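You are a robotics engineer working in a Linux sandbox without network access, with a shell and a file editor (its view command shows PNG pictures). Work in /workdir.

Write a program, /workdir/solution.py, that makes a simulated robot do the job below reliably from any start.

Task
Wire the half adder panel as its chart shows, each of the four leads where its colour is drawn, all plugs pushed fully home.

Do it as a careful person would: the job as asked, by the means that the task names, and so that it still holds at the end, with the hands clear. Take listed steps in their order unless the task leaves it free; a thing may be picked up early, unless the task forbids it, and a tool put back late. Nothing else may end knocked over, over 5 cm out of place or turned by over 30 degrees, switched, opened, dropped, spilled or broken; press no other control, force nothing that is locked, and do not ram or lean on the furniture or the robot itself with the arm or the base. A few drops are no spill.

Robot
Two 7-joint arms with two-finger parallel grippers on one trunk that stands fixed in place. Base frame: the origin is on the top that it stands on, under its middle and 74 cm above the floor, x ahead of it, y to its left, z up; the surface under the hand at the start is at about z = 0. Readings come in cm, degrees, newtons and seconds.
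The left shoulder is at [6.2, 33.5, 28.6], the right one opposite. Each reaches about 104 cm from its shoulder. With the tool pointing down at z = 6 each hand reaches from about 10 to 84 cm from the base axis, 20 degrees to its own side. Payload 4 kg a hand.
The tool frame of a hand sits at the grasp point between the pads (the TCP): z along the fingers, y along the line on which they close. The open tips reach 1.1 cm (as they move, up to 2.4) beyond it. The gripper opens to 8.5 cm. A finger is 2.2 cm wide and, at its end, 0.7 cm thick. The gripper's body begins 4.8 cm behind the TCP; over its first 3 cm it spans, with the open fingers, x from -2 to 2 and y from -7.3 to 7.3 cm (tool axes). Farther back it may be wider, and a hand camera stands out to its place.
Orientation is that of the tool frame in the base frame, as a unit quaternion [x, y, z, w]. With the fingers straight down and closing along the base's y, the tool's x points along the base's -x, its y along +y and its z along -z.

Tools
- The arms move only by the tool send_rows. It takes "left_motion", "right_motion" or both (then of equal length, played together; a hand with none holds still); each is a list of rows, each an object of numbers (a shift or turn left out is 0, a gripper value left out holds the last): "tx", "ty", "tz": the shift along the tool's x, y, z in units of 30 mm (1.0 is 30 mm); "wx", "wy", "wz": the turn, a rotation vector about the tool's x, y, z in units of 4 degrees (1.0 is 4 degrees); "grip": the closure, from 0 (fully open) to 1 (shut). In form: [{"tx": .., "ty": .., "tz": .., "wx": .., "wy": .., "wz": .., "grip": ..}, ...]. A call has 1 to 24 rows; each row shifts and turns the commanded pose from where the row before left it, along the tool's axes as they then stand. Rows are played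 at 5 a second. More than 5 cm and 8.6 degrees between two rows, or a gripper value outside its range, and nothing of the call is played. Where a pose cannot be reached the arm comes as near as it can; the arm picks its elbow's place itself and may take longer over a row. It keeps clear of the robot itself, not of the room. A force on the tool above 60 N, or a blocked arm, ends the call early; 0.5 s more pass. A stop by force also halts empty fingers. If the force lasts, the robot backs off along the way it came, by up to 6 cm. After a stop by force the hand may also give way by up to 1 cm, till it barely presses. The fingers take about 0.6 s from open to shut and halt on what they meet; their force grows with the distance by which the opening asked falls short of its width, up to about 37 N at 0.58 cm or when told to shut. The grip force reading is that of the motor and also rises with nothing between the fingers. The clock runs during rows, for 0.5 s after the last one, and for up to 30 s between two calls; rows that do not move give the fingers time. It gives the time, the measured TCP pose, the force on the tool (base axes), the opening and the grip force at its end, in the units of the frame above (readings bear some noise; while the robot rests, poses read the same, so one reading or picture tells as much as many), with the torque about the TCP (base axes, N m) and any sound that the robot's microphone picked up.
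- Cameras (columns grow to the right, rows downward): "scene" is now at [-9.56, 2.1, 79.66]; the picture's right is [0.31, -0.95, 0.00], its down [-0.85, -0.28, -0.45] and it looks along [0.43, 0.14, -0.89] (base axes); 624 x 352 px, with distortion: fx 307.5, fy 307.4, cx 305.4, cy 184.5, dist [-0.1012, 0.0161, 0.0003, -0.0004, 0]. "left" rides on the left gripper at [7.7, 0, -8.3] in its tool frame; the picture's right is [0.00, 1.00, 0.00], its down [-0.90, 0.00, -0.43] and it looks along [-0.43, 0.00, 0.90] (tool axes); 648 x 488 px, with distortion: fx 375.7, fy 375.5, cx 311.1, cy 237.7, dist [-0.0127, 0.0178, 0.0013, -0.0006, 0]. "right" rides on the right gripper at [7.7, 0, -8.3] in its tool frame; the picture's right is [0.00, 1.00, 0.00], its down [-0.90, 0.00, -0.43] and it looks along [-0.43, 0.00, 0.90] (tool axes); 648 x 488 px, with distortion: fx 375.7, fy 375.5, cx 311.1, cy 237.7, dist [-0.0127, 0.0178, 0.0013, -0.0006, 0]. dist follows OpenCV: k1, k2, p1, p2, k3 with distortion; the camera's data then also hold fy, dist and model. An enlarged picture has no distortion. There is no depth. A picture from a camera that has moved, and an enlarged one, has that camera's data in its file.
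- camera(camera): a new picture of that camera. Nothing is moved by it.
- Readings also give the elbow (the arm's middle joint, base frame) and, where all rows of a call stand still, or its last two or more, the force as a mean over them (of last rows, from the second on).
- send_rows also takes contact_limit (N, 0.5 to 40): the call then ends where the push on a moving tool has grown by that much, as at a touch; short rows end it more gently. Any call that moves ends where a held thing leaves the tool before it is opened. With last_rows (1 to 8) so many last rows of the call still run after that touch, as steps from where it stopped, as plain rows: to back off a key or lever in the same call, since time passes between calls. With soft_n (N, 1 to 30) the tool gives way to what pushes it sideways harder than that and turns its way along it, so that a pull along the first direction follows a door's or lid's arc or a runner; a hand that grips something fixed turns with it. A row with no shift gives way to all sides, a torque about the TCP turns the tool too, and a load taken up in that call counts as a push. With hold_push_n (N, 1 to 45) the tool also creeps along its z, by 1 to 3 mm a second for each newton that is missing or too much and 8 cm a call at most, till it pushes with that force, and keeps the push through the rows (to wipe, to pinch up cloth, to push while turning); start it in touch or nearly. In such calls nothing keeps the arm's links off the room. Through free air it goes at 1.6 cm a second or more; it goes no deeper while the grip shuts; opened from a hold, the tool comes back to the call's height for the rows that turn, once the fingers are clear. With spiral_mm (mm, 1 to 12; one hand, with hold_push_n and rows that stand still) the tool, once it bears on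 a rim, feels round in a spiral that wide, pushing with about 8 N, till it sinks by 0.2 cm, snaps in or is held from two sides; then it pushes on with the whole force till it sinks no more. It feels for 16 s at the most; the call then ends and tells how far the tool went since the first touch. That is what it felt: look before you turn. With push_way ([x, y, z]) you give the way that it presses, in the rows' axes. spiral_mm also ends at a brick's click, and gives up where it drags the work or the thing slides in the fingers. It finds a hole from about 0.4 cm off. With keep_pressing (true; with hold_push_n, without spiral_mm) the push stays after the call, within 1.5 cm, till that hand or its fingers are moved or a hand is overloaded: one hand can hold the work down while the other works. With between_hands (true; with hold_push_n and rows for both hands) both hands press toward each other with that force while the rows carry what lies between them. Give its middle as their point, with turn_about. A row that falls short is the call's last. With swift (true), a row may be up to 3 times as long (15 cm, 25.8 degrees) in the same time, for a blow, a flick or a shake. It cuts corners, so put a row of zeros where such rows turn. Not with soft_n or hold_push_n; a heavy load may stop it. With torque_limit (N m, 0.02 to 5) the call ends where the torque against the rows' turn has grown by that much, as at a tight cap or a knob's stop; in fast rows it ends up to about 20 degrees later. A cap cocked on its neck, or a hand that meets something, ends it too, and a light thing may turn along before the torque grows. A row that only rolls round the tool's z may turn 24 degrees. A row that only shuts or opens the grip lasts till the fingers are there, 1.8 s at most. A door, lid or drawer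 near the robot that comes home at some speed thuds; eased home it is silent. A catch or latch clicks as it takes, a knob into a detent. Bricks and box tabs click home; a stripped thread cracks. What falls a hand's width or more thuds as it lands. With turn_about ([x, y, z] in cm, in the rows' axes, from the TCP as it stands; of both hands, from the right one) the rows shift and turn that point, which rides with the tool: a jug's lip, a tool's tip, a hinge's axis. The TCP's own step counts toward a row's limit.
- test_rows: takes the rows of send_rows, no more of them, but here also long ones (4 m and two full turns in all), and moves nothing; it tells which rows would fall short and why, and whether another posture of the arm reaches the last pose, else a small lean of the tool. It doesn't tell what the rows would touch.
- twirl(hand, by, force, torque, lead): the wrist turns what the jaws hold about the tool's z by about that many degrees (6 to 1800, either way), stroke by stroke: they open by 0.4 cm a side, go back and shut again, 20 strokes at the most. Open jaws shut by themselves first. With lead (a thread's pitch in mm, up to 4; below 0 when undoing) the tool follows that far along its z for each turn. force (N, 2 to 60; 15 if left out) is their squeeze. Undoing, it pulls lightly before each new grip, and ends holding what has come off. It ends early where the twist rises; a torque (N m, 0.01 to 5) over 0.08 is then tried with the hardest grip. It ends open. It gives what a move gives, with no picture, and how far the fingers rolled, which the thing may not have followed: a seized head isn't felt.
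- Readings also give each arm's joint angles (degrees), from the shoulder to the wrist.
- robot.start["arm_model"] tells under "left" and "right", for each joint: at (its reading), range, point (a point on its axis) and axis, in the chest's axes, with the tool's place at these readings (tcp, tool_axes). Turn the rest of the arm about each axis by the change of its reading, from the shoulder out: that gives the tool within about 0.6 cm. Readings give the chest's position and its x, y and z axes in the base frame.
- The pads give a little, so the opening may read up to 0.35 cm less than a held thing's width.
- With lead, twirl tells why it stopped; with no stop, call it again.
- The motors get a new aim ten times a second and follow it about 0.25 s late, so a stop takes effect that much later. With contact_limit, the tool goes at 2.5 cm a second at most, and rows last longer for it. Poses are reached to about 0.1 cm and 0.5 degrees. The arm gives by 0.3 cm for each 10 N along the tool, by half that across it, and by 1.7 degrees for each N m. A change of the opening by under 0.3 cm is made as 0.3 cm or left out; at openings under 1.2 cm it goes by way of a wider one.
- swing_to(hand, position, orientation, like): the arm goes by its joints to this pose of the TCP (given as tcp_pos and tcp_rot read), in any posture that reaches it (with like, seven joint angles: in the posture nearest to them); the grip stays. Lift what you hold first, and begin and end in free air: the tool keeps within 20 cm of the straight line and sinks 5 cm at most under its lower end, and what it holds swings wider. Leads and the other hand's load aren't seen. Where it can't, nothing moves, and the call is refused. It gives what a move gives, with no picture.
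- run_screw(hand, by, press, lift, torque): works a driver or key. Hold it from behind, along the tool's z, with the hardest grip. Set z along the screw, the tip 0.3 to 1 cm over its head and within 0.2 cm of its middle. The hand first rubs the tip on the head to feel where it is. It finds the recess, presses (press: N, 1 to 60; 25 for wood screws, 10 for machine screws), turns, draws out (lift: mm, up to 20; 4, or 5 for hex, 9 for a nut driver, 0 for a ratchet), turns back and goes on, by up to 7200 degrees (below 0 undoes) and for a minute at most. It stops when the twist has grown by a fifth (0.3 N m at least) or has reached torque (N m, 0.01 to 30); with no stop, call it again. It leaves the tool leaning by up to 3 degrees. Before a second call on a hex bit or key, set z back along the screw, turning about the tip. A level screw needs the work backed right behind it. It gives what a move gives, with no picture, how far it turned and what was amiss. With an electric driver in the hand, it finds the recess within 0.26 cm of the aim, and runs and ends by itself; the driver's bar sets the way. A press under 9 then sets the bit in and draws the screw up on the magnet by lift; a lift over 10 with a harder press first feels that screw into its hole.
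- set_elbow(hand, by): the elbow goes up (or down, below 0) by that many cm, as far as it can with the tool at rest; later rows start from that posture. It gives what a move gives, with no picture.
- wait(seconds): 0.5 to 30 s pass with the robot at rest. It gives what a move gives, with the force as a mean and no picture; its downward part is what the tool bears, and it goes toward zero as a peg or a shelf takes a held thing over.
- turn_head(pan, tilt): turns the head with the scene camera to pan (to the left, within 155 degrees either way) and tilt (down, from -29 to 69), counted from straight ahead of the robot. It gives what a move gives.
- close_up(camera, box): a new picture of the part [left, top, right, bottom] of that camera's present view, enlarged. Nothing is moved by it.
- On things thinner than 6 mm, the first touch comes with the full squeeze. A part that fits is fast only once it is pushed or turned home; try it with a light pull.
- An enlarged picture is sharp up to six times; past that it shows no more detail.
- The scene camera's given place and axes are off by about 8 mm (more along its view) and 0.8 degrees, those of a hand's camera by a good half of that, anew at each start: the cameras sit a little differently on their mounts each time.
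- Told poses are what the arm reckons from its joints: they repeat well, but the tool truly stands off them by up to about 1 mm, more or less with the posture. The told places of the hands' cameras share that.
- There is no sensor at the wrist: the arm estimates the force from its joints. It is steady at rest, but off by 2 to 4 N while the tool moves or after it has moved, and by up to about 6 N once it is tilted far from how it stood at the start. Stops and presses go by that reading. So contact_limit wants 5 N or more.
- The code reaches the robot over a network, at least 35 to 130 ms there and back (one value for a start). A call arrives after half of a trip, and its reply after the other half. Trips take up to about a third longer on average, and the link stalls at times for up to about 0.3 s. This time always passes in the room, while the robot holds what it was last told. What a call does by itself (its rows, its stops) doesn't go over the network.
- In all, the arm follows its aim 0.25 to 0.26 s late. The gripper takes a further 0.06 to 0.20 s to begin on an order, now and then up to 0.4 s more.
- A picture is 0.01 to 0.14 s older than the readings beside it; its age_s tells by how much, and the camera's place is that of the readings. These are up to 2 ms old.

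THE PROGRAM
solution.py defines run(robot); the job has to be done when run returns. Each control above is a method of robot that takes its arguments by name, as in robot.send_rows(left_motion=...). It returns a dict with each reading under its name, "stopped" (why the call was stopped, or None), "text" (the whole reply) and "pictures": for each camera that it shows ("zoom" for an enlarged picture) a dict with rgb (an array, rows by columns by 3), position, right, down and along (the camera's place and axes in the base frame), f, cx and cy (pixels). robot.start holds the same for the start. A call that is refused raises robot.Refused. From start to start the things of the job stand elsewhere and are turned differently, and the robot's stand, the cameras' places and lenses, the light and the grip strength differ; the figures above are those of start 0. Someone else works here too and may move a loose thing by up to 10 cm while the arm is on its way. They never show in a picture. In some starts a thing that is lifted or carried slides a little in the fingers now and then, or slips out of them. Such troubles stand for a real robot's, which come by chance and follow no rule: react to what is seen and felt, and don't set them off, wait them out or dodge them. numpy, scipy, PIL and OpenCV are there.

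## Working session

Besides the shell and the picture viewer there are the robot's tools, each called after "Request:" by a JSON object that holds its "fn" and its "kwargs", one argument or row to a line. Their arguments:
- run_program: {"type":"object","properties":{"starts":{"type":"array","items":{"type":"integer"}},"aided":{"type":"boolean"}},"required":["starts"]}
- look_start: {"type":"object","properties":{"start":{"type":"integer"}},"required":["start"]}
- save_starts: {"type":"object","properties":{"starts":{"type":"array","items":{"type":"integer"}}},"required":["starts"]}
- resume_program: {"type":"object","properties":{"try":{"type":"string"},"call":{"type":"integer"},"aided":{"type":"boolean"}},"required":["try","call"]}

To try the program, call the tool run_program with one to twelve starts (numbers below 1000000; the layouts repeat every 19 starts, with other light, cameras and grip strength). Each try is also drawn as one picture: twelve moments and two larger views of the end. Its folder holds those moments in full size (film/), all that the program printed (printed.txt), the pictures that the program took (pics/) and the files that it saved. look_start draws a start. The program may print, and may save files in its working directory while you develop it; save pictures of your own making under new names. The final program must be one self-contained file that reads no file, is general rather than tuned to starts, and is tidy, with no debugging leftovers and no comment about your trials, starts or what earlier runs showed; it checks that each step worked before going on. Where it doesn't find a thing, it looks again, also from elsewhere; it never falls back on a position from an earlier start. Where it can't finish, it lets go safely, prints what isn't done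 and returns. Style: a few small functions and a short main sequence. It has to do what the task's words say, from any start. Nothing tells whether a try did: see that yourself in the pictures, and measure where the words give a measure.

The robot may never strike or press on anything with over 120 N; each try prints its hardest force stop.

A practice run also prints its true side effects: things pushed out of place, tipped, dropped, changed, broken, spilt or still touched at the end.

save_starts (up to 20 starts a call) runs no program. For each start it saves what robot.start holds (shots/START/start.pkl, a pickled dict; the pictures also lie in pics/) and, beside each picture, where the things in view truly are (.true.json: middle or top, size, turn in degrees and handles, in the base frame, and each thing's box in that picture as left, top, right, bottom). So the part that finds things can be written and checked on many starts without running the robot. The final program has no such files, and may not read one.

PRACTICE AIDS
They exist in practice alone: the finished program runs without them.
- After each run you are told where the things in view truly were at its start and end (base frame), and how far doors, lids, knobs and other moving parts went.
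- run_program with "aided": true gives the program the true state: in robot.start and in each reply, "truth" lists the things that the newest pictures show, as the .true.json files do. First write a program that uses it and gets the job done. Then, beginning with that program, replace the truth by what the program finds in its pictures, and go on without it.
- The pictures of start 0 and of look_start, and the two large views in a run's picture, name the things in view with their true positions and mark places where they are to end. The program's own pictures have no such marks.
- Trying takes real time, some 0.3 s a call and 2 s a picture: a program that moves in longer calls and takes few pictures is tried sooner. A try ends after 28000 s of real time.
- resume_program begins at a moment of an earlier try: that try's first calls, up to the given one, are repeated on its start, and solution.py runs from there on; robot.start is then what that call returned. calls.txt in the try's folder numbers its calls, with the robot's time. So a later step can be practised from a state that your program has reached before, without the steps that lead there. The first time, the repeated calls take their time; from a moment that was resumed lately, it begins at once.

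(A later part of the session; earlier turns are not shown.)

```bash
cd /workdir; cat src/1_vision.py
```

```text
# ---------------------------------------------------------------- vision

class View:
    """A picture and the camera that took it; mount corrects where that sits on its hand."""

    def __init__(self, picture, white=(1, 1, 1), hand=np.eye(4), mount=np.eye(4)):
        self.picture, self.hand = picture, hand
        self.rgb = picture["rgb"].astype(np.float32) / np.float32(white)
        told = pose(picture["position"], np.stack([picture[k] for k in ("right", "down", "along")], 1))
        self.on_hand = np.linalg.inv(hand) @ told
        self.remount(mount)
        self.focal = np.array([picture["f"], picture.get("fy", picture["f"])])
        self.centre = np.array([picture["cx"], picture["cy"]])
        self.dist = np.array(picture.get("dist", np.zeros(5)), float)
        self.smooth = cv2.GaussianBlur(self.rgb, (0, 0), 0.8)
        self.tints = {}

    def remount(self, mount):
        self.frame = self.hand @ self.on_hand @ mount
        self.eye = self.frame[:3, 3]

    def pixels(self, points):
        local = (points - self.eye) @ self.frame[:3, :3]
        x, y = np.moveaxis(np.clip(local[..., :2] / np.maximum(local[..., 2:], 0.1), -1.5, 1.5), -1, 0)
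        k1, k2, p1, p2, _ = self.dist
        r = x * x + y * y
        gain = 1 + k1 * r + k2 * r * r + 2 * p1 * y + 2 * p2 * x
        return self.centre + self.focal * np.stack([x * gain + p2 * r, y * gain + p1 * r], -1)

    def ray(self, pixel):
        x, y = cv2.undistortPoints(((pixel - self.centre) / self.focal).reshape(1, 1, 2), np.eye(3), self.dist).ravel()
        return unit(self.frame[:3, :3] @ [x, y, 1])

    def scale(self, point):
        """Pixels per cm at a point."""
        return self.focal[0] / max((point - self.eye) @ self.frame[:3, 2], 1.0)

    def covers(self, pixels):
        return ((pixels > 6) & (pixels < np.array(self.rgb.shape[1::-1]) - 7)).all(-1)

    def shows(self, points):
        return self.covers(self.pixels(points))

    def sample(self, image, points):
        return read_pixels(image, self.pixels(points))

    def tint(self, colour=None):
        """Per pixel, 0 to 1: how surely it has that lead's colour, or that of any lead."""
        if colour is None:
            return reduce(np.maximum, map(self.tint, HUES))
        if colour not in self.tints:
            hue = np.array(HUES[colour], np.float32)
            chroma = np.log((self.smooth[..., ::2] + 4) / (self.smooth[..., 1:2] + 4))
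            along, aside = chroma @ hue / (hue @ hue), np.abs(chroma @ [hue[1], -hue[0]]) / (hue @ hue)
            self.tints[colour] = (np.clip((along - 0.25) / 0.25, 0, 1) * (aside < 0.42 * along)).astype(np.float32)
        return self.tints[colour]


def read_pixels(image, pixels):
    return map_coordinates(image, [pixels[..., 1], pixels[..., 0]], order=1)


def match_dots(view, image, dots, radius, tilt, xs, ys):
    """Where a pattern of bright dots, standing on the table's top, best fits an image: score and pose."""
    rim = np.vstack([0.6 * radius * circle(6), 1.45 * radius * circle(6)])
    pattern = (dots[:, None] + rim @ tilt.T).reshape(-1, 3)
    wanted = unit(np.tile(np.repeat([1.0, -1.0], 6), len(dots)))

    def best(spots, yaws):
        scores = []
        for yaw in yaws:
            seen = view.sample(image, spots[:, None] + pattern @ turn(UP, yaw).T)
            seen -= seen.mean(1, keepdims=True)
            scores.append(seen @ wanted / (np.linalg.norm(seen, axis=1) + 0.3 * image.std()))
        i, j = np.unravel_index(np.argmax(scores), (len(yaws), len(spots)))
        return scores[i][j], spots[j], yaws[i]

    def grid(x, y):
        return np.stack(np.meshgrid(x, y, 0.0), -1).reshape(-1, 3)

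    _, spot, yaw = best(grid(np.arange(*xs, 0.6 * radius), np.arange(*ys, 0.6 * radius)), np.arange(-18, 19, 4.5))
    fine = np.linspace(-0.6, 0.6, 9) * radius
    score, spot, yaw = best(spot + grid(fine, fine), yaw + np.arange(-4, 4.1, 0.5))
    return score, pose(spot, turn(UP, yaw))


def find_panel(view, xs=(15, 45), ys=(-20, 45), levels=(PANEL_TOP,)):
    """The pose of the middle of the sockets, on whichever level it seems to be, or None."""
    darkness = 255 - view.smooth.max(2)
    matches = [match_dots(view, darkness, SOCKETS + level * UP, SOCKET_RADIUS, np.eye(3), xs, ys) for level in levels]
    best = np.argmax([score for score, _ in matches])
    return shifted(matches[best][1], levels[best] * UP) if matches[best][0] > 0.7 else None


def white_of(view, panel):
    """The camera's colour cast, from the bare strip between the two columns of sockets."""
    strip = place(panel, np.mgrid[-6:6:20j, -2:2:7j, 0:1].T.reshape(-1, 3))
    white = np.array([np.median(view.sample(view.picture["rgb"][..., i].astype(float), strip)) for i in range(3)])
    return white / white[1]


def read_chart(view, panel):
    """The pose of the chart's foot and the colour it draws at each socket, or None."""
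    tilt = turn(EY, -CHART_SLOPE)
    dots = (CHART_SCALE * SOCKETS + [14.6, 3.3, 0]) @ tilt.T
    x, y = panel[:2, 3]
    score, foot = match_dots(view, view.tint(), dots, 1.0, tilt, (x + 8, x + 36), (y - 25, y + 25))
    spots = place(foot, dots[:, None] + 0.5 * circle(8) @ tilt.T)
    ends = 2 * list(HUES)
    shares = np.array([view.sample(view.tint(colour), spots).mean(1) for colour in ends]).T
    sockets, chosen = linear_sum_assignment(-shares)
    # Seven dots settle the eighth, which a cord may cover.
    if score > 0.55 and np.sum(shares[sockets, chosen] > 0.5) >= 7:
        return foot, [ends[i] for i in chosen]
    return None


def socket_middle(view, guess):
    """The middle of a socket's dark ring on the level of the guess, or None if it isn't seen clearly."""
    spokes, radii = circle(48), np.linspace(0.45, 1.0, 40)
    for _ in range(3):
        points = guess + spokes[:, None] * radii[:, None]
        light = view.sample(view.rgb.max(2), points)
        dark, bright = np.percentile(light, [15, 80])
        edges = 0.45 + 0.55 * np.clip((bright - light) / (bright - dark + 1e-6), 0, 1).mean(1)
        fit = least_squares(lambda x: spokes[:, :2] @ x[:2] + x[2] - edges, [0, 0, SOCKET_RADIUS],
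                            loss="cauchy", f_scale=0.02)
        guess = guess + [*fit.x[:2], 0]
    clear = np.mean(np.abs(fit.fun) < 0.04) > 0.65 and abs(fit.x[2] - SOCKET_RADIUS) < 0.06
    return guess if clear and bright > 1.6 * dark and view.shows(points).all() else None


def fit_mount(views, guess):
    """From several views of the sockets: how the camera sits off its told place, and the panel's pose."""
    sightings = []
    for view in views:
        view.remount(np.eye(4))
        rough = find_panel(view, guess[0, 3] + [-4, 4], guess[1, 3] + [-4, 4], PANEL_TOP + np.linspace(-2.4, 2.4, 7))
        found = [] if rough is None else [(s, socket_middle(view, place(rough, s))) for s in SOCKETS]
        found = [(s, view.pixels(middle)) for s, middle in found if middle is not None]
        if len(found) >= 4:
            sightings.append((view, *map(np.array, zip(*found))))
    if len(sightings) < 5:
        return None

    def misfit(x):
        errors = [x[:6], [(x[8] - PANEL_TOP) * 40]]
        for view, sockets, pixels in sightings:
            view.remount(nudge(x))
            errors.append((view.pixels(sockets @ turn(UP, x[9]).T + x[6:9]) - pixels).ravel())
        return np.concatenate(errors)

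    fit = least_squares(misfit, [0] * 6 + [*guess[:3, 3], 0], loss="soft_l1")
    return (nudge(fit.x), pose(fit.x[6:9], turn(UP, fit.x[9]))) if np.median(np.abs(fit.fun)) < 1 else None


def silhouette(view, points):
    """The corners of a convex shape's outline in a view, its sides, and their outward normals."""
    pixels = view.pixels(points)
    corners = pixels[cv2.convexHull(pixels.astype(np.float32), returnPoints=False).ravel()]
    sides = np.roll(corners, -1, 0) - corners
    return corners, sides, unit(sides) @ [[0, -1], [1, 0]]


def find_edges(view, colour, plug, reach, part):
    """Pixels where the colour ends, within reach of the outline of a plug's body, nose or tail."""
    corners, sides, normals = silhouette(view, place(plug, part))
    run = np.append(0, np.cumsum(np.linalg.norm(sides, axis=1)))
    side, share = np.divmod(np.interp(np.arange(OUTLINE_POINTS) / OUTLINE_POINTS * run[-1], run, range(len(run))), 1)
    corners, sides, normals = (part[side.astype(int)] for part in (corners, sides, normals))
    starts, scale = corners + share[:, None] * sides, view.scale(plug[:3, 3])
    steps = np.arange(-reach * scale - 1, reach * scale + 1.01, 0.2)

    def profile(image, offset):
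        return read_pixels(image, starts[:, None] + normals[:, None] * (steps + offset)[:, None])

    gap, tint = max(2.0, 0.04 * scale), view.tint(colour)
    red, blue = HUES[colour]
    contrast = view.smooth @ np.float32([red, -red - blue, blue])
    drop = (profile(contrast, -1) - profile(contrast, 1)) * np.clip(profile(tint, -gap) - profile(tint, gap) - 0.4, 0, 0.3)
    drop *= np.exp(-0.5 * (steps / steps[-1] / 1.5) ** 2)
    edges = starts + normals * steps[drop.argmax(1)][:, None]
    in_front = normals @ unit(view.pixels(plug[:3, 3]) - view.pixels(place(plug, MIDDLE))) > 0.3
    return edges[(drop.max(1) > 0) & view.covers(edges) & np.where(in_front, part is not TAIL, part is not NOSE)]


def fit_plug(views, colour, guess, slack=(1, 1, 1, 15, 15, 1, 0.03), part=BODY):
    """Fits a plug's pose to its outline; gives it and, for each view, the share of the outline that agrees.

    slack is how far the guess may be off along and about its own x, y and z, and how much stouter
    than it is the plug may look.
    """
    def moved(x):
        return guess @ pose(MIDDLE) @ nudge(np.append(x[:5], 0)) @ pose(-MIDDLE, turn(UP, x[5]))

    def gaps(x):
        points = place(moved(x), part)
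        for view, edges in zip(views, outlines):
            (corners, _, normals), scale = silhouette(view, points), view.scale(points[0])
            gap = (edges @ normals.T - (corners * normals).sum(1)).max(1) - x[6] * scale
            yield gap / (reaches[-1] * (7 + 0.12 * scale))

    def misfit(x):
        gap = np.concatenate(list(gaps(x)))
        return np.append(0.4 * gap / (1 + (gap / max(1.0, 0.8 * reach / reaches[-1])) ** 2) ** 0.45, x / slack)

    x, reaches = np.zeros(7), (0.5, 0.25, 0.1, 0.04, 0.02) if part is NOSE else (0.45, 0.45, 0.2, 0.1)
    for reach in reaches:
        outlines = [find_edges(view, colour, moved(x), reach, part) for view in views]
        x = least_squares(misfit, x, x_scale=slack, max_nfev=20).x
    return moved(x), np.array([np.exp(-(gap / 2) ** 2).sum() / OUTLINE_POINTS for gap in gaps(x)])


def best_fit(view, colour, guesses, slack, part=BODY):
    """The fit to one view that agrees best, from several guesses: its pose and its share."""
    fits = [fit_plug([view], colour, guess, slack, part) for guess in guesses]
    plug, shares = max(fits, key=lambda fit: fit[1][0])
    return plug, shares[0]


def fit_held(view, colour, guess):
    """A held plug's pose. The curve of its front edge tells how it has pivoted between the pads."""
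    whole, share = best_fit(view, colour, [guess], (0.03, 0.1, 0.5, 0.7, 2, 1, 0.03))
    guess = whole if share > 0.25 else guess
    rolled = [guess @ pose(rotation=turn(UP, roll)) for roll in (0, 15, -15)]
    plug, share = best_fit(view, colour, rolled, (0.1, 0.07, 0.5, 0.7, 10, 20, 0.008), NOSE)
    return pose(plug[:3, 3], axes_of(plug[:3, 2], guess[:3, 1])) if share > 0.31 else guess


def rise_of(view, colour, socket, part=BODY):
    """How far a plug stands out of its socket, or NaN if it isn't seen there."""
    facing = axes_of(-UP, np.cross(socket - view.eye, UP))
    guesses = [pose(socket + rise * UP, facing) for rise in (0, 0.3, 0.6)]
    plug, share = best_fit(view, colour, guesses, (0.02, 0.1, 0.5, 1.5, 1, 1, 0.03), part)
    return plug[2, 3] - socket[2] if share > 0.35 else np.nan


def levelled(rises):
    """The rises of all plugs in one view, less the plane that they share, which is the camera's error."""
    plane = np.c_[SOCKETS[:, :2] / 10, np.ones(len(SOCKETS))]
    fit = least_squares(lambda x: np.append(np.nan_to_num(rises - plane @ x), x * [0.2, 0.2, 0.03]), np.zeros(3),
                        loss="soft_l1", f_scale=0.015)
    return rises - plane @ fit.x


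def likeness(views, colour, middles, pins):
    """How well plugs with these middles and pin directions match the colour in the views, up to 1."""
    marks = np.array([(z, side, 1 / 15) for z in (-1.2, -0.6, 0, 0.6, 1.1) for side in (-0.35, 0, 0.35)]
                     + [(z, side, -1 / 20) for z in (-1.0, 0, 1.0) for side in (-0.9, 0.9)]
                     + [(1.9, side, -1 / 12) for side in (-0.35, 0, 0.35)]
                     + [(-1.95, side, -1 / 20) for side in (-0.55, 0.55)]
                     + [(z, 0, 1 / 8) for z in (-1.8, -2.1)])
    total = 0
    for view in views:
        across = unit(np.cross(pins, middles - view.eye))
        points = middles[:, None] + marks[:, :1] * pins[:, None] + marks[:, 1:2] * across[:, None]
        total = total + view.sample(view.tint(colour), points) @ marks[:, 2] / 1.25
    return total / len(views)


def thick_spots(view, colour):
    """Pixels where the colour is as wide as a plug's body, which a cord is not."""
    scale = view.focal[0] / (view.eye[2] - 2) * abs(view.frame[2, 2])
    # The wide closing bridges another lead's cord that lies across the plug.
    own, any_lead = (cv2.morphologyEx((tint > 0.5).astype(np.uint8), cv2.MORPH_CLOSE, np.ones((2 * int(gap * scale) + 3,) * 2))
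                     for tint, gap in ((view.tint(colour), 0.3), (view.tint(), 0.04)))
    depth = cv2.distanceTransform(own & any_lead, cv2.DIST_L2, 5)
    count, labels, stats, _ = cv2.connectedComponentsWithStats((depth > 0.33 * scale).astype(np.uint8))
    for i in range(1, count):
        area = stats[i, cv2.CC_STAT_AREA] / scale ** 2
        if 0.25 < area < 9:
            spots = np.argwhere(labels == i)[:, ::-1].astype(float)
            yield spots.mean(0)
            if area > 2.2:
                yield from spots[np.linspace(0, len(spots) - 1, 8).astype(int)[1:-1]]


def find_plugs(views, colour):
    """Rough poses of the plugs of one colour that some views show, the likeliest first."""
    pins = (turn(UP, np.arange(0, 360, 15))[:, None] @ turn(EY, [-25, 0, 25, 50, 75]) @ EX).reshape(-1, 3)
    heights, found, plugs = np.arange(0.6, 7, 0.5), [], []
    for view, spot in [(view, spot) for view in views for spot in thick_spots(view, colour)]:
        ray = view.ray(spot)
        middles = view.eye + ray * ((heights - view.eye[2]) / min(ray[2], -0.1))[:, None]
        tried = np.repeat(middles, len(pins), 0), np.tile(pins, (len(middles), 1))
        for spread in (0.5, 0.3, 0.15, 0.08, 0.04):
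            scores = likeness(views, colour, *tried) - 0.04 * np.abs(tried[1][:, 2]) - 0.015 * np.abs(tried[0][:, 2] - 0.6)
            middle, pin = (np.repeat(part[np.argsort(-scores)[:8]], 60, 0) for part in tried)
            tried = (middle + RANDOM.normal(0, spread, middle.shape), unit(pin + RANDOM.normal(0, spread / 2, pin.shape)))
        found.append((scores.max(), middle[0], pin[0]))
    for score, middle, pin in sorted(found, key=lambda hit: -hit[0]):
        apart = [np.linalg.norm(np.cross(place(plug, MIDDLE) - middle, unit(middle - view.eye)))
                 for plug in plugs for view in views]
        if score > 0.6 and min(apart, default=9) > 1.6:
            plugs.append(lying_pose(middle + 1.5 * pin, pin))
    return plugs


def settled(plug, eye):
    """Where a plug that seems to lie about on the table really lies, along the line of sight from this eye."""
    middle, pin = place(plug, MIDDLE), plug[:3, 2]
    pin = unit(pin * [1, 1, abs(pin[2]) > 0.05])
    gap = place(lying_pose(middle + 1.5 * pin, pin), np.vstack([BODY, (PIN + 0.1) * UP]))[:, 2].min()
    if gap > 0.6:
        return lying_pose(plug[:3, 3], plug[:3, 2])
    return lying_pose(middle + 1.5 * pin - gap * (eye - middle) / (eye - middle)[2], pin)


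def lying_pose(face, pin):
    """A plug's pose with its y axis level and its x axis upward."""
    return pose(face, axes_of(pin, np.cross(pin, UP) + 1e-9 * EY))
```

```bash
cd /workdir; cat src/2_arms.py
```

```text
# ---------------------------------------------------------------- the room and the arms

class Room:
    """What is known of the bench, and so what the arms must keep clear of."""

    def __init__(self):
        self.panel, self.chart, self.wiring = None, None, None
        self.loose = {colour: [] for colour in HUES}
        self.seated, self.views, self.setbacks = set(), [], 0

    def whim(self, count):
        """Random extra costs that grow with the setbacks in a row, so that a new try goes another way."""
        return 50 * self.setbacks * RANDOM.random(count)

    def socket(self, index):
        return place(self.panel, SOCKETS[index])

    def partner(self, index):
        """The socket at the other end of the same lead."""
        return next(other for other in ORDER if other != index and self.wiring[other] == self.wiring[index])

    def anchor(self, colour):
        """Where a lead's cord leaves its first plug, once that is plugged in."""
        return next((self.socket(index) + 4 * UP for index in self.seated if self.wiring[index] == colour), None)

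    def is_loose(self, plug):
        """Whether what looks like a plug is neither plugged in nor part of the chart or the kit."""
        middle = place(plug, MIDDLE)
        in_socket = any(np.linalg.norm((middle - self.socket(index))[:2]) < 0.9 for index in self.seated)
        return not in_socket and middle[2] < 8 and self.distance(middle, []) > -0.5

    def note(self, views, colour, plugs):
        """Replaces the loose plugs of one colour that these views should show by those that they do show."""
        unseen = [plug for plug in self.loose[colour] if not all(view.shows(place(plug, MIDDLE)) for view in views)]
        self.loose[colour] = [plug for plug in plugs if self.is_loose(plug)] + unseen

    def crowding(self, socket, hand):
        """A cost for the plugs that are plugged in under a hand at a socket, and so in its camera's way."""
        eye = place(hand, CAMERA_AT)
        return sum(250 / (1 + (segment_distance(other[:2], socket[:2], eye[:2]) / 1.5) ** 3)
                   for other in map(self.socket, self.seated) if np.linalg.norm(other - socket) > 1)

    def is_bare(self, points):
        """Whether the latest views show no lead at any of these points."""
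        return np.min([view.sample(view.tint(), points) for view in self.views], 0).max() < 0.5

    def boxes(self):
        """Frame, low corner and high corner of the table, walls, panel, neighbouring kit and chart."""
        table = pose(self.panel[:3, 3] - PANEL_TOP * UP)
        chart = pose([12, 0, 0]) if self.chart is None else self.chart
        half_width = 40 if self.chart is None else 22.5
        return [(table, *corners) for corners in FIXTURES] + [
            (table @ chart @ pose(rotation=turn(EY, -CHART_SLOPE)), (0, -half_width, -15), (31, half_width, 1))]

    def rods(self, but=None):
        """Ends and radius of the mast's parts and of every known plug but the one at a point."""
        plugs = sum(self.loose.values(), []) + [pose(self.socket(index), PIN_DOWN) for index in self.seated]
        return MAST + [(*place(plug, [[0, 0, -0.2], [0, 0, -3.1]]), 0.62) for plug in plugs
                       if but is None or np.linalg.norm(plug[:3, 3] - but) > 0.3]

    def distance(self, points, rods):
        gaps = [segment_distance(points, np.array(a), np.array(b)) - radius for a, b, radius in rods]
        for frame, low, high in self.boxes():
            local = place(np.linalg.inv(frame), points)
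            out = np.maximum(low - local, local - high)
            gaps.append(np.linalg.norm(np.maximum(out, 0), axis=-1) + np.minimum(out.max(-1), 0))
        return reduce(np.minimum, gaps)


class Kinematics:
    """An arm's joints. Postures are rows of seven joint angles."""

    def __init__(self, start, side):
        model = start["arm_model"][side]
        self.at, self.axes = np.array(model["at"]), unit(np.array(model["axis"]))
        self.limits = np.array(model["range"], float).T
        self.points = np.array(model["point"] + [model["tcp"]]) + start["chest position"]
        self.tool = Rotation.from_quat(start[f"{side}_tcp_rot"]).as_matrix()
        self.signs = np.array([-1, 1, 1, 1, 1, 1, 1] if side == "left" else [1, 1, -1, 1, -1, 1, -1])
        self.shoulder = np.append(self.points[0, :2], self.points[1, 2])
        self.lengths = np.linalg.norm(np.diff(self.points[1::2], axis=0), axis=1)

    def forward(self, q):
        """Points on the joints' axes and the TCP, the tool's rotation, and the joints' axes."""
        rotation = np.broadcast_to(np.eye(3), q.shape[:-1] + (3, 3))
        points, axes = [np.broadcast_to(self.points[0], q.shape[:-1] + (3,))], []
        for j, axis in enumerate(self.axes):
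            axes.append(rotation @ axis)
            rotation = rotation @ turn(axis, q[..., j] - self.at[j])
            points.append(points[-1] + rotation @ (self.points[j + 1] - self.points[j]))
        return np.stack(points, -2), rotation @ self.tool, np.stack(axes, -2)

    def slack(self, q):
        return np.minimum(q - self.limits[0], self.limits[1] - q).min(-1)

    def postures(self, target):
        """Postures that roughly reach a pose, for a range of places of the elbow."""
        upper, fore, hand = self.lengths
        to_wrist = place(target, [0, 0, -hand]) - self.shoulder
        span, way = np.linalg.norm(to_wrist), unit(to_wrist)
        along = (upper ** 2 - fore ** 2 + span ** 2) / (2 * span)
        if abs(along) > upper - 1:
            return np.zeros((0, 7))
        aside = turn(way, np.arange(-70, 71, 10)) @ unit(UP - way * way[2])
        elbow = along * way + np.sqrt(upper ** 2 - along ** 2) * aside
        u, f = unit(elbow), unit(to_wrist - elbow)
        hinge = np.cross(u, f)
        first = Rotation.from_matrix(axes_of(u, hinge)).as_euler("ZYZ", degrees=True)
        last = Rotation.from_matrix(axes_of(f, hinge).swapaxes(1, 2) @ target[:3, :3]).as_euler("ZYZ", degrees=True)
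        bend = np.degrees(np.arccos((u * f).sum(-1)))[:, None]
        q = np.vstack([np.hstack([a, bend, b + [0, 0, 180]])
                       for a in (first, first * [1, -1, 1] + [180, 0, 180])
                       for b in (last, last * [1, -1, 1] + [180, 0, 180])])
        q = (q * self.signs + 180) % 360 - 180
        return q[self.slack(q) > 4]

    def refine(self, q, position, rotation=None):
        """Brings postures to a position, and to a rotation if given, by the least joint motion."""
        for _ in range(3):
            points, tool, axes = self.forward(q)
            effect, error = np.cross(axes, points[:, 7:] - points[:, :7]), position - points[:, 7]
            if rotation is not None:
                effect = np.concatenate([effect, 20 * axes], -1)
                error = np.hstack([error, 20 * Rotation.from_matrix(rotation @ tool.swapaxes(1, 2)).as_rotvec()])
            damped = effect.swapaxes(1, 2) @ effect + np.eye(error.shape[1])
            q = q + np.degrees(effect @ np.linalg.solve(damped, error[..., None]))[..., 0]
        return q


class Arm(Kinematics):
    """One arm with its camera: plans clear of the room, moves and looks."""

    def __init__(self, robot, side, readings, room):
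        super().__init__(robot.start, side)
        self.robot, self.side, self.readings, self.room = robot, side, readings, room
        self.other, self.parked, self.unloaded = None, False, np.zeros(3)
        self.lead, self.hold = None, None  # The held plug's colour, and the tool's pose in that plug's frame.
        self.lens = View(robot.start["pictures"][side], hand=self.tcp)
        self.mount, self.white = np.eye(4), np.ones(3)

    def reading(self, name):
        return np.array(self.readings[f"{self.side}_{name}"], float)

    @property
    def q(self):
        return self.reading("joint angles")

    @property
    def tcp(self):
        return pose(self.reading("tcp_pos"), Rotation.from_quat(self.reading("tcp_rot")).as_matrix())

    @property
    def plug(self):
        """The pose of the held plug."""
        return self.tcp @ np.linalg.inv(self.hold)

    @property
    def tip(self):
        return place(self.plug, PIN * UP)

    @property
    def tilt(self):
        """How far the held plug is from standing upright."""
        return np.degrees(np.arccos(np.clip(-self.plug[2, 2], -1, 1)))

    @property
    def has_plug(self):
        return 1.05 < self.reading("gripper_width") < 1.45

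    # Planning

    def clearance(self, q, rods):
        """For each posture, the least gap of the fingertips and that of all the rest."""
        points, tool, axes = self.forward(q)
        links = [points[:, j] + share * (points[:, j + 2] - points[:, j]) + offset * axes[:, j]
                 for j, share, offset, _ in ARM_BALLS]
        balls = np.concatenate([points[:, 7:] + HAND_BALLS[:, :3] @ tool.swapaxes(1, 2), np.stack(links, 1)], 1)
        columns = [(arm.shoulder * [1, 1, 0], arm.shoulder, 5.2) for arm in (self, self.other)]
        gaps = self.room.distance(balls, rods + columns) - np.append(HAND_BALLS[:, 3], [r for *_, r in ARM_BALLS])
        tips = np.append(HAND_BALLS[:, 3] < 1, np.zeros(len(ARM_BALLS), bool))
        return gaps[:, tips].min(1), gaps[:, ~tips].min(1)

    def rods(self):
        points = self.forward(self.q)[0]
        return [(points[a], points[a + 2], radius) for a, radius in ((1, 7), (3, 6.5), (5, 10))]

    def stances(self, paths, but=None, penalties=None):
        """For some paths of poses: postures from which rows can follow one, their costs, and which it is."""
        found = [(np.zeros((0, 7)), np.zeros(0), np.zeros(0, int))]
        rods = self.room.rods(but) + (self.other.rods() if self.other.parked else [])
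        for index, poses in enumerate(paths):
            trail = [self.postures(poses[0])]
            if not len(trail[0]):
                continue
            for target in poses:
                trail.append(self.refine(trail[-1], target[:3, 3], target[:3, :3]))
            trail = np.array(trail[1:])
            tips, rest = np.reshape(self.clearance(np.vstack(trail), rods), (2, len(poses), -1)).min(1)
            slack, drift = self.slack(trail).min(0), np.abs(trail - trail[0]).max((0, 2))
            awkward = 200 * self.forward(trail[-1])[2][:, 3, 2] ** 2 + 0.3 * np.abs(trail[-1, :, 2])
            tight = 150 * np.maximum(0, 0.5 - tips) + 60 * np.maximum(0, 1.5 - rest) + 4 * np.maximum(0, 15 - slack)
            good = (tips > 0) & (rest > 0) & (slack > 5) & (drift < 40)
            costs = tight + awkward + (penalties[index] if penalties else 0)
            found.append((trail[0, good], costs[good], np.full(good.sum(), index)))
        return [np.concatenate(part) for part in zip(*found)]

    def has_room(self, targets, but=None):
        """For each of some poses near the present one, whether the arm fits there."""
        targets = np.array(targets)
        q = self.refine(np.tile(self.q, (len(targets), 1)), targets[:, :3, 3], targets[:, :3, :3])
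        return (np.minimum(*self.clearance(q, self.room.rods(but))) > 0) & (self.slack(q) > 2)

    def tether(self, goals, drag):
        """The far end of the held lead, and how far from it the hand may go; a loose end may be dragged a bit."""
        anchor = self.room.anchor(self.lead)
        if anchor is not None:
            return anchor, CORD_REACH
        for plug in self.room.loose.get(self.lead, []):
            ends = self.forward(np.vstack([goals, self.q]))[0][:, 7]
            return plug[:3, 3], np.linalg.norm(ends - plug[:3, 3], axis=1).max(initial=CORD_REACH) + drag
        return np.zeros(3), np.inf

    def leeway(self, q, tether):
        """For each posture on a journey, the least of the arm's gaps and of the cord's slack."""
        tcps = self.forward(q)[0][:, 7]
        gaps = self.clearance(q, self.room.rods() + self.other.rods())[1]
        return np.min([gaps, tcps[:, 2] - TRAVEL_FLOOR, tether[1] - np.linalg.norm(tcps - tether[0], axis=1)], 0)

    def can_swing(self, start, goal, tether):
        q = np.linspace(start, goal, 12)
        gaps, heights = self.leeway(q, tether), self.forward(q)[0][:, 7, 2]
        return gaps.min() > min(0, gaps[0] - 0.2) and heights.min() > heights[[0, -1]].min() - 4

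    def scatter(self, goals, spread, tether):
        """Clear postures on the way to some goals, drawn at random, with the TCP near the straight line."""
        ends = RANDOM.choice(goals, 500)
        share, bend = RANDOM.random((500, 1)), spread * RANDOM.random((500, 1))
        line = (1 - share) * self.tcp[:3, 3] + share * self.forward(ends)[0][:, 7]
        q = (1 - share) * self.q + share * ends + bend * RANDOM.normal(0, 25, (500, 7))
        q = self.refine(q, line + bend * RANDOM.normal([0, 0, 6], 6, (500, 3)))
        return q[(self.slack(q) > 3) & (self.leeway(q, tether) > 0.3)]

    def route(self, goals, costs):
        """The cheapest chain of clear swings to any of the goals: its postures and which goal it is."""
        ranking = np.argsort(costs + effort(self.q, goals))
        for spread in (0.5, 1, 1.3, 1.6, 2, 2) if len(goals) else ():
            chosen = ranking[:int(30 * spread ** 3) + 2]
            tether = self.tether(goals[chosen], spread ** 4)
            nodes = np.vstack([goals[chosen], self.scatter(goals[chosen], spread, tether), self.q])
            links = (effort(nodes[:, None], nodes) + 25) * (np.abs(nodes[:, None] - nodes) < LONGEST_SWING).all(-1)
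            for _ in range(100):
                totals, before = dijkstra(csr_matrix(links), indices=len(nodes) - 1, return_predecessors=True)
                chain = [np.argmin(totals[:len(chosen)] + costs[chosen])]
                while before[chain[0]] >= 0:
                    chain.insert(0, before[chain[0]])
                if len(chain) == 1:
                    break
                blocked = [(a, b) for a, b in zip(chain, chain[1:]) if not self.can_swing(nodes[a], nodes[b], tether)]
                if not blocked:
                    return nodes[chain[1:]], chosen[chain[-1]]
                links[tuple(zip(*blocked))] = 0
        raise Setback(f"the {self.side} arm has no clear way")

    # Moving

    def call(self, control, **arguments):
        try:
            reply = getattr(self.robot, control)(**arguments)
        except self.robot.Refused as refusal:
            raise Setback(f"{control} was refused: {refusal}") from None
        self.readings.update(reply)
        return reply

    def swing(self, q):
        """Swings to a posture; tells whether the robot found a way there."""
        points, tool, _ = self.forward(q)
        try:
            stop = self.call("swing_to", hand=self.side, position=points[7].tolist(), like=q.tolist(),
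                             orientation=Rotation.from_matrix(tool).as_quat().tolist())["stopped"]
        except Setback:
            return False
        self.parked = False
        if stop:
            raise Setback(f"the {self.side} arm was stopped: {stop}")
        return True

    def travel(self, goals, costs, indices):
        """Goes to the cheapest of the stances to which there is a clear route; gives its path's index."""
        costs = costs + self.room.whim(len(goals))
        for refusals in range(1, 11):
            waypoints, best = self.route(goals, costs)
            if all(map(self.swing, waypoints)):
                return indices[best]
            costs = costs + 80 * (effort(goals[best], goals) < 40)
            if refusals % 3 == 0:
                self.shift(2 * UP, contact_limit=12)
        raise Setback(f"the {self.side} arm finds no way")

    def visit(self, paths, *terms):
        """Goes to the first pose of whichever path suits best, with the other arm out of the way; gives the path."""
        self.other.park()
        return paths[self.travel(*self.stances(paths, *terms))]

    def park(self):
        if not self.parked:
            spot = [46, min(1.2 * self.shoulder[1], self.room.panel[1, 3] + 16), 70]
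            goals, costs, indices = self.stances([[pose(spot, turn(EY, 125) @ turn(UP, roll))] for roll in range(0, 360, 30)])
            self.travel(goals, 10 * costs, indices)
            self.parked = True

    def move(self, target, step=3.0, **limits):
        """Goes straight to a pose by rows; tells why it was stopped, if it was."""
        change = np.linalg.inv(self.tcp) @ target
        spin = Rotation.from_matrix(change[:3, :3]).as_rotvec(degrees=True)
        count = 1 + int(max(np.linalg.norm(change[:3, 3]) / step, np.linalg.norm(spin) / 7))
        shifts = Rotation.from_rotvec(np.outer(-np.arange(count) / count, spin), degrees=True).apply(change[:3, 3])
        rows = [dict(zip(("tx", "ty", "tz", "wx", "wy", "wz"), (np.append(shift / 3, spin / 4) / count).tolist()))
                for shift in shifts]
        for first in range(0, count, 24):
            stop = self.call("send_rows", **{f"{self.side}_motion": rows[first:first + 24]}, **limits)["stopped"]
            if stop:
                return stop
        return None

    def shift(self, by, step=3.0, **limits):
        return self.move(shifted(self.tcp, by), step, **limits)

    def aim(self, point, **limits):
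        """Takes the held pin's tip to a point."""
        return self.shift(point - self.tip, **limits)

    def bear(self, force):
        """Presses down, or eases off, till the held plug bears that force and none from the side."""
        for _ in range(12):
            missing, along = force * UP + self.unloaded - self.reading("contact_force"), self.tcp[:3, 2]
            if np.linalg.norm(missing) < 4.5:
                break
            step = -1.2 * GIVE * (missing + along * (along @ missing))
            self.shift(step / max(1, np.linalg.norm(step) / 0.4), 0.15)

    def grip(self, closure):
        self.call("send_rows", **{f"{self.side}_motion": [{"grip": closure}]})

    def look(self, at, zoom):
        """A picture from the hand once it has come to rest, enlarged round a point."""
        self.call("wait", seconds=0.5)
        self.lens.remount(self.mount)
        if zoom == 1:
            picture = self.call("camera", camera=self.side)["pictures"][self.side]
        else:
            size = np.array(self.lens.rgb.shape[1::-1])
            middle = self.lens.pixels(place(self.lens.hand @ np.linalg.inv(self.tcp), at))
            corner = np.clip(middle - size / zoom / 2, 0, size - size / zoom)
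            box = np.append(corner, corner + size / zoom).astype(int).tolist()
            picture = self.call("close_up", camera=self.side, box=box)["pictures"]["zoom"]
        return View(picture, self.white, self.tcp, self.mount)

    def look_along(self, paths, at, zoom):
        """Views of a point from each pose of whichever path suits best."""
        path = self.visit(paths)
        views = [self.look(at, zoom)]
        for target in path[1:]:
            if self.move(target):
                raise Setback(f"the {self.side} arm was stopped")
            views.append(self.look(at, zoom))
        return views


def effort(start, goal):
    """How far the joints have to go, the heavy ones counting more."""
    return np.linalg.norm((goal - start) * [1, 1.5, 1, 1, 0.7, 0.7, 0.6], axis=-1)


def handiest(arms, paths, *terms):
    """The arm that is best placed for any of some paths."""
    return min(arms, key=lambda arm: arm.stances(paths, *terms)[1].min(initial=1e4) + SWITCH_COST * arm.parked)
```

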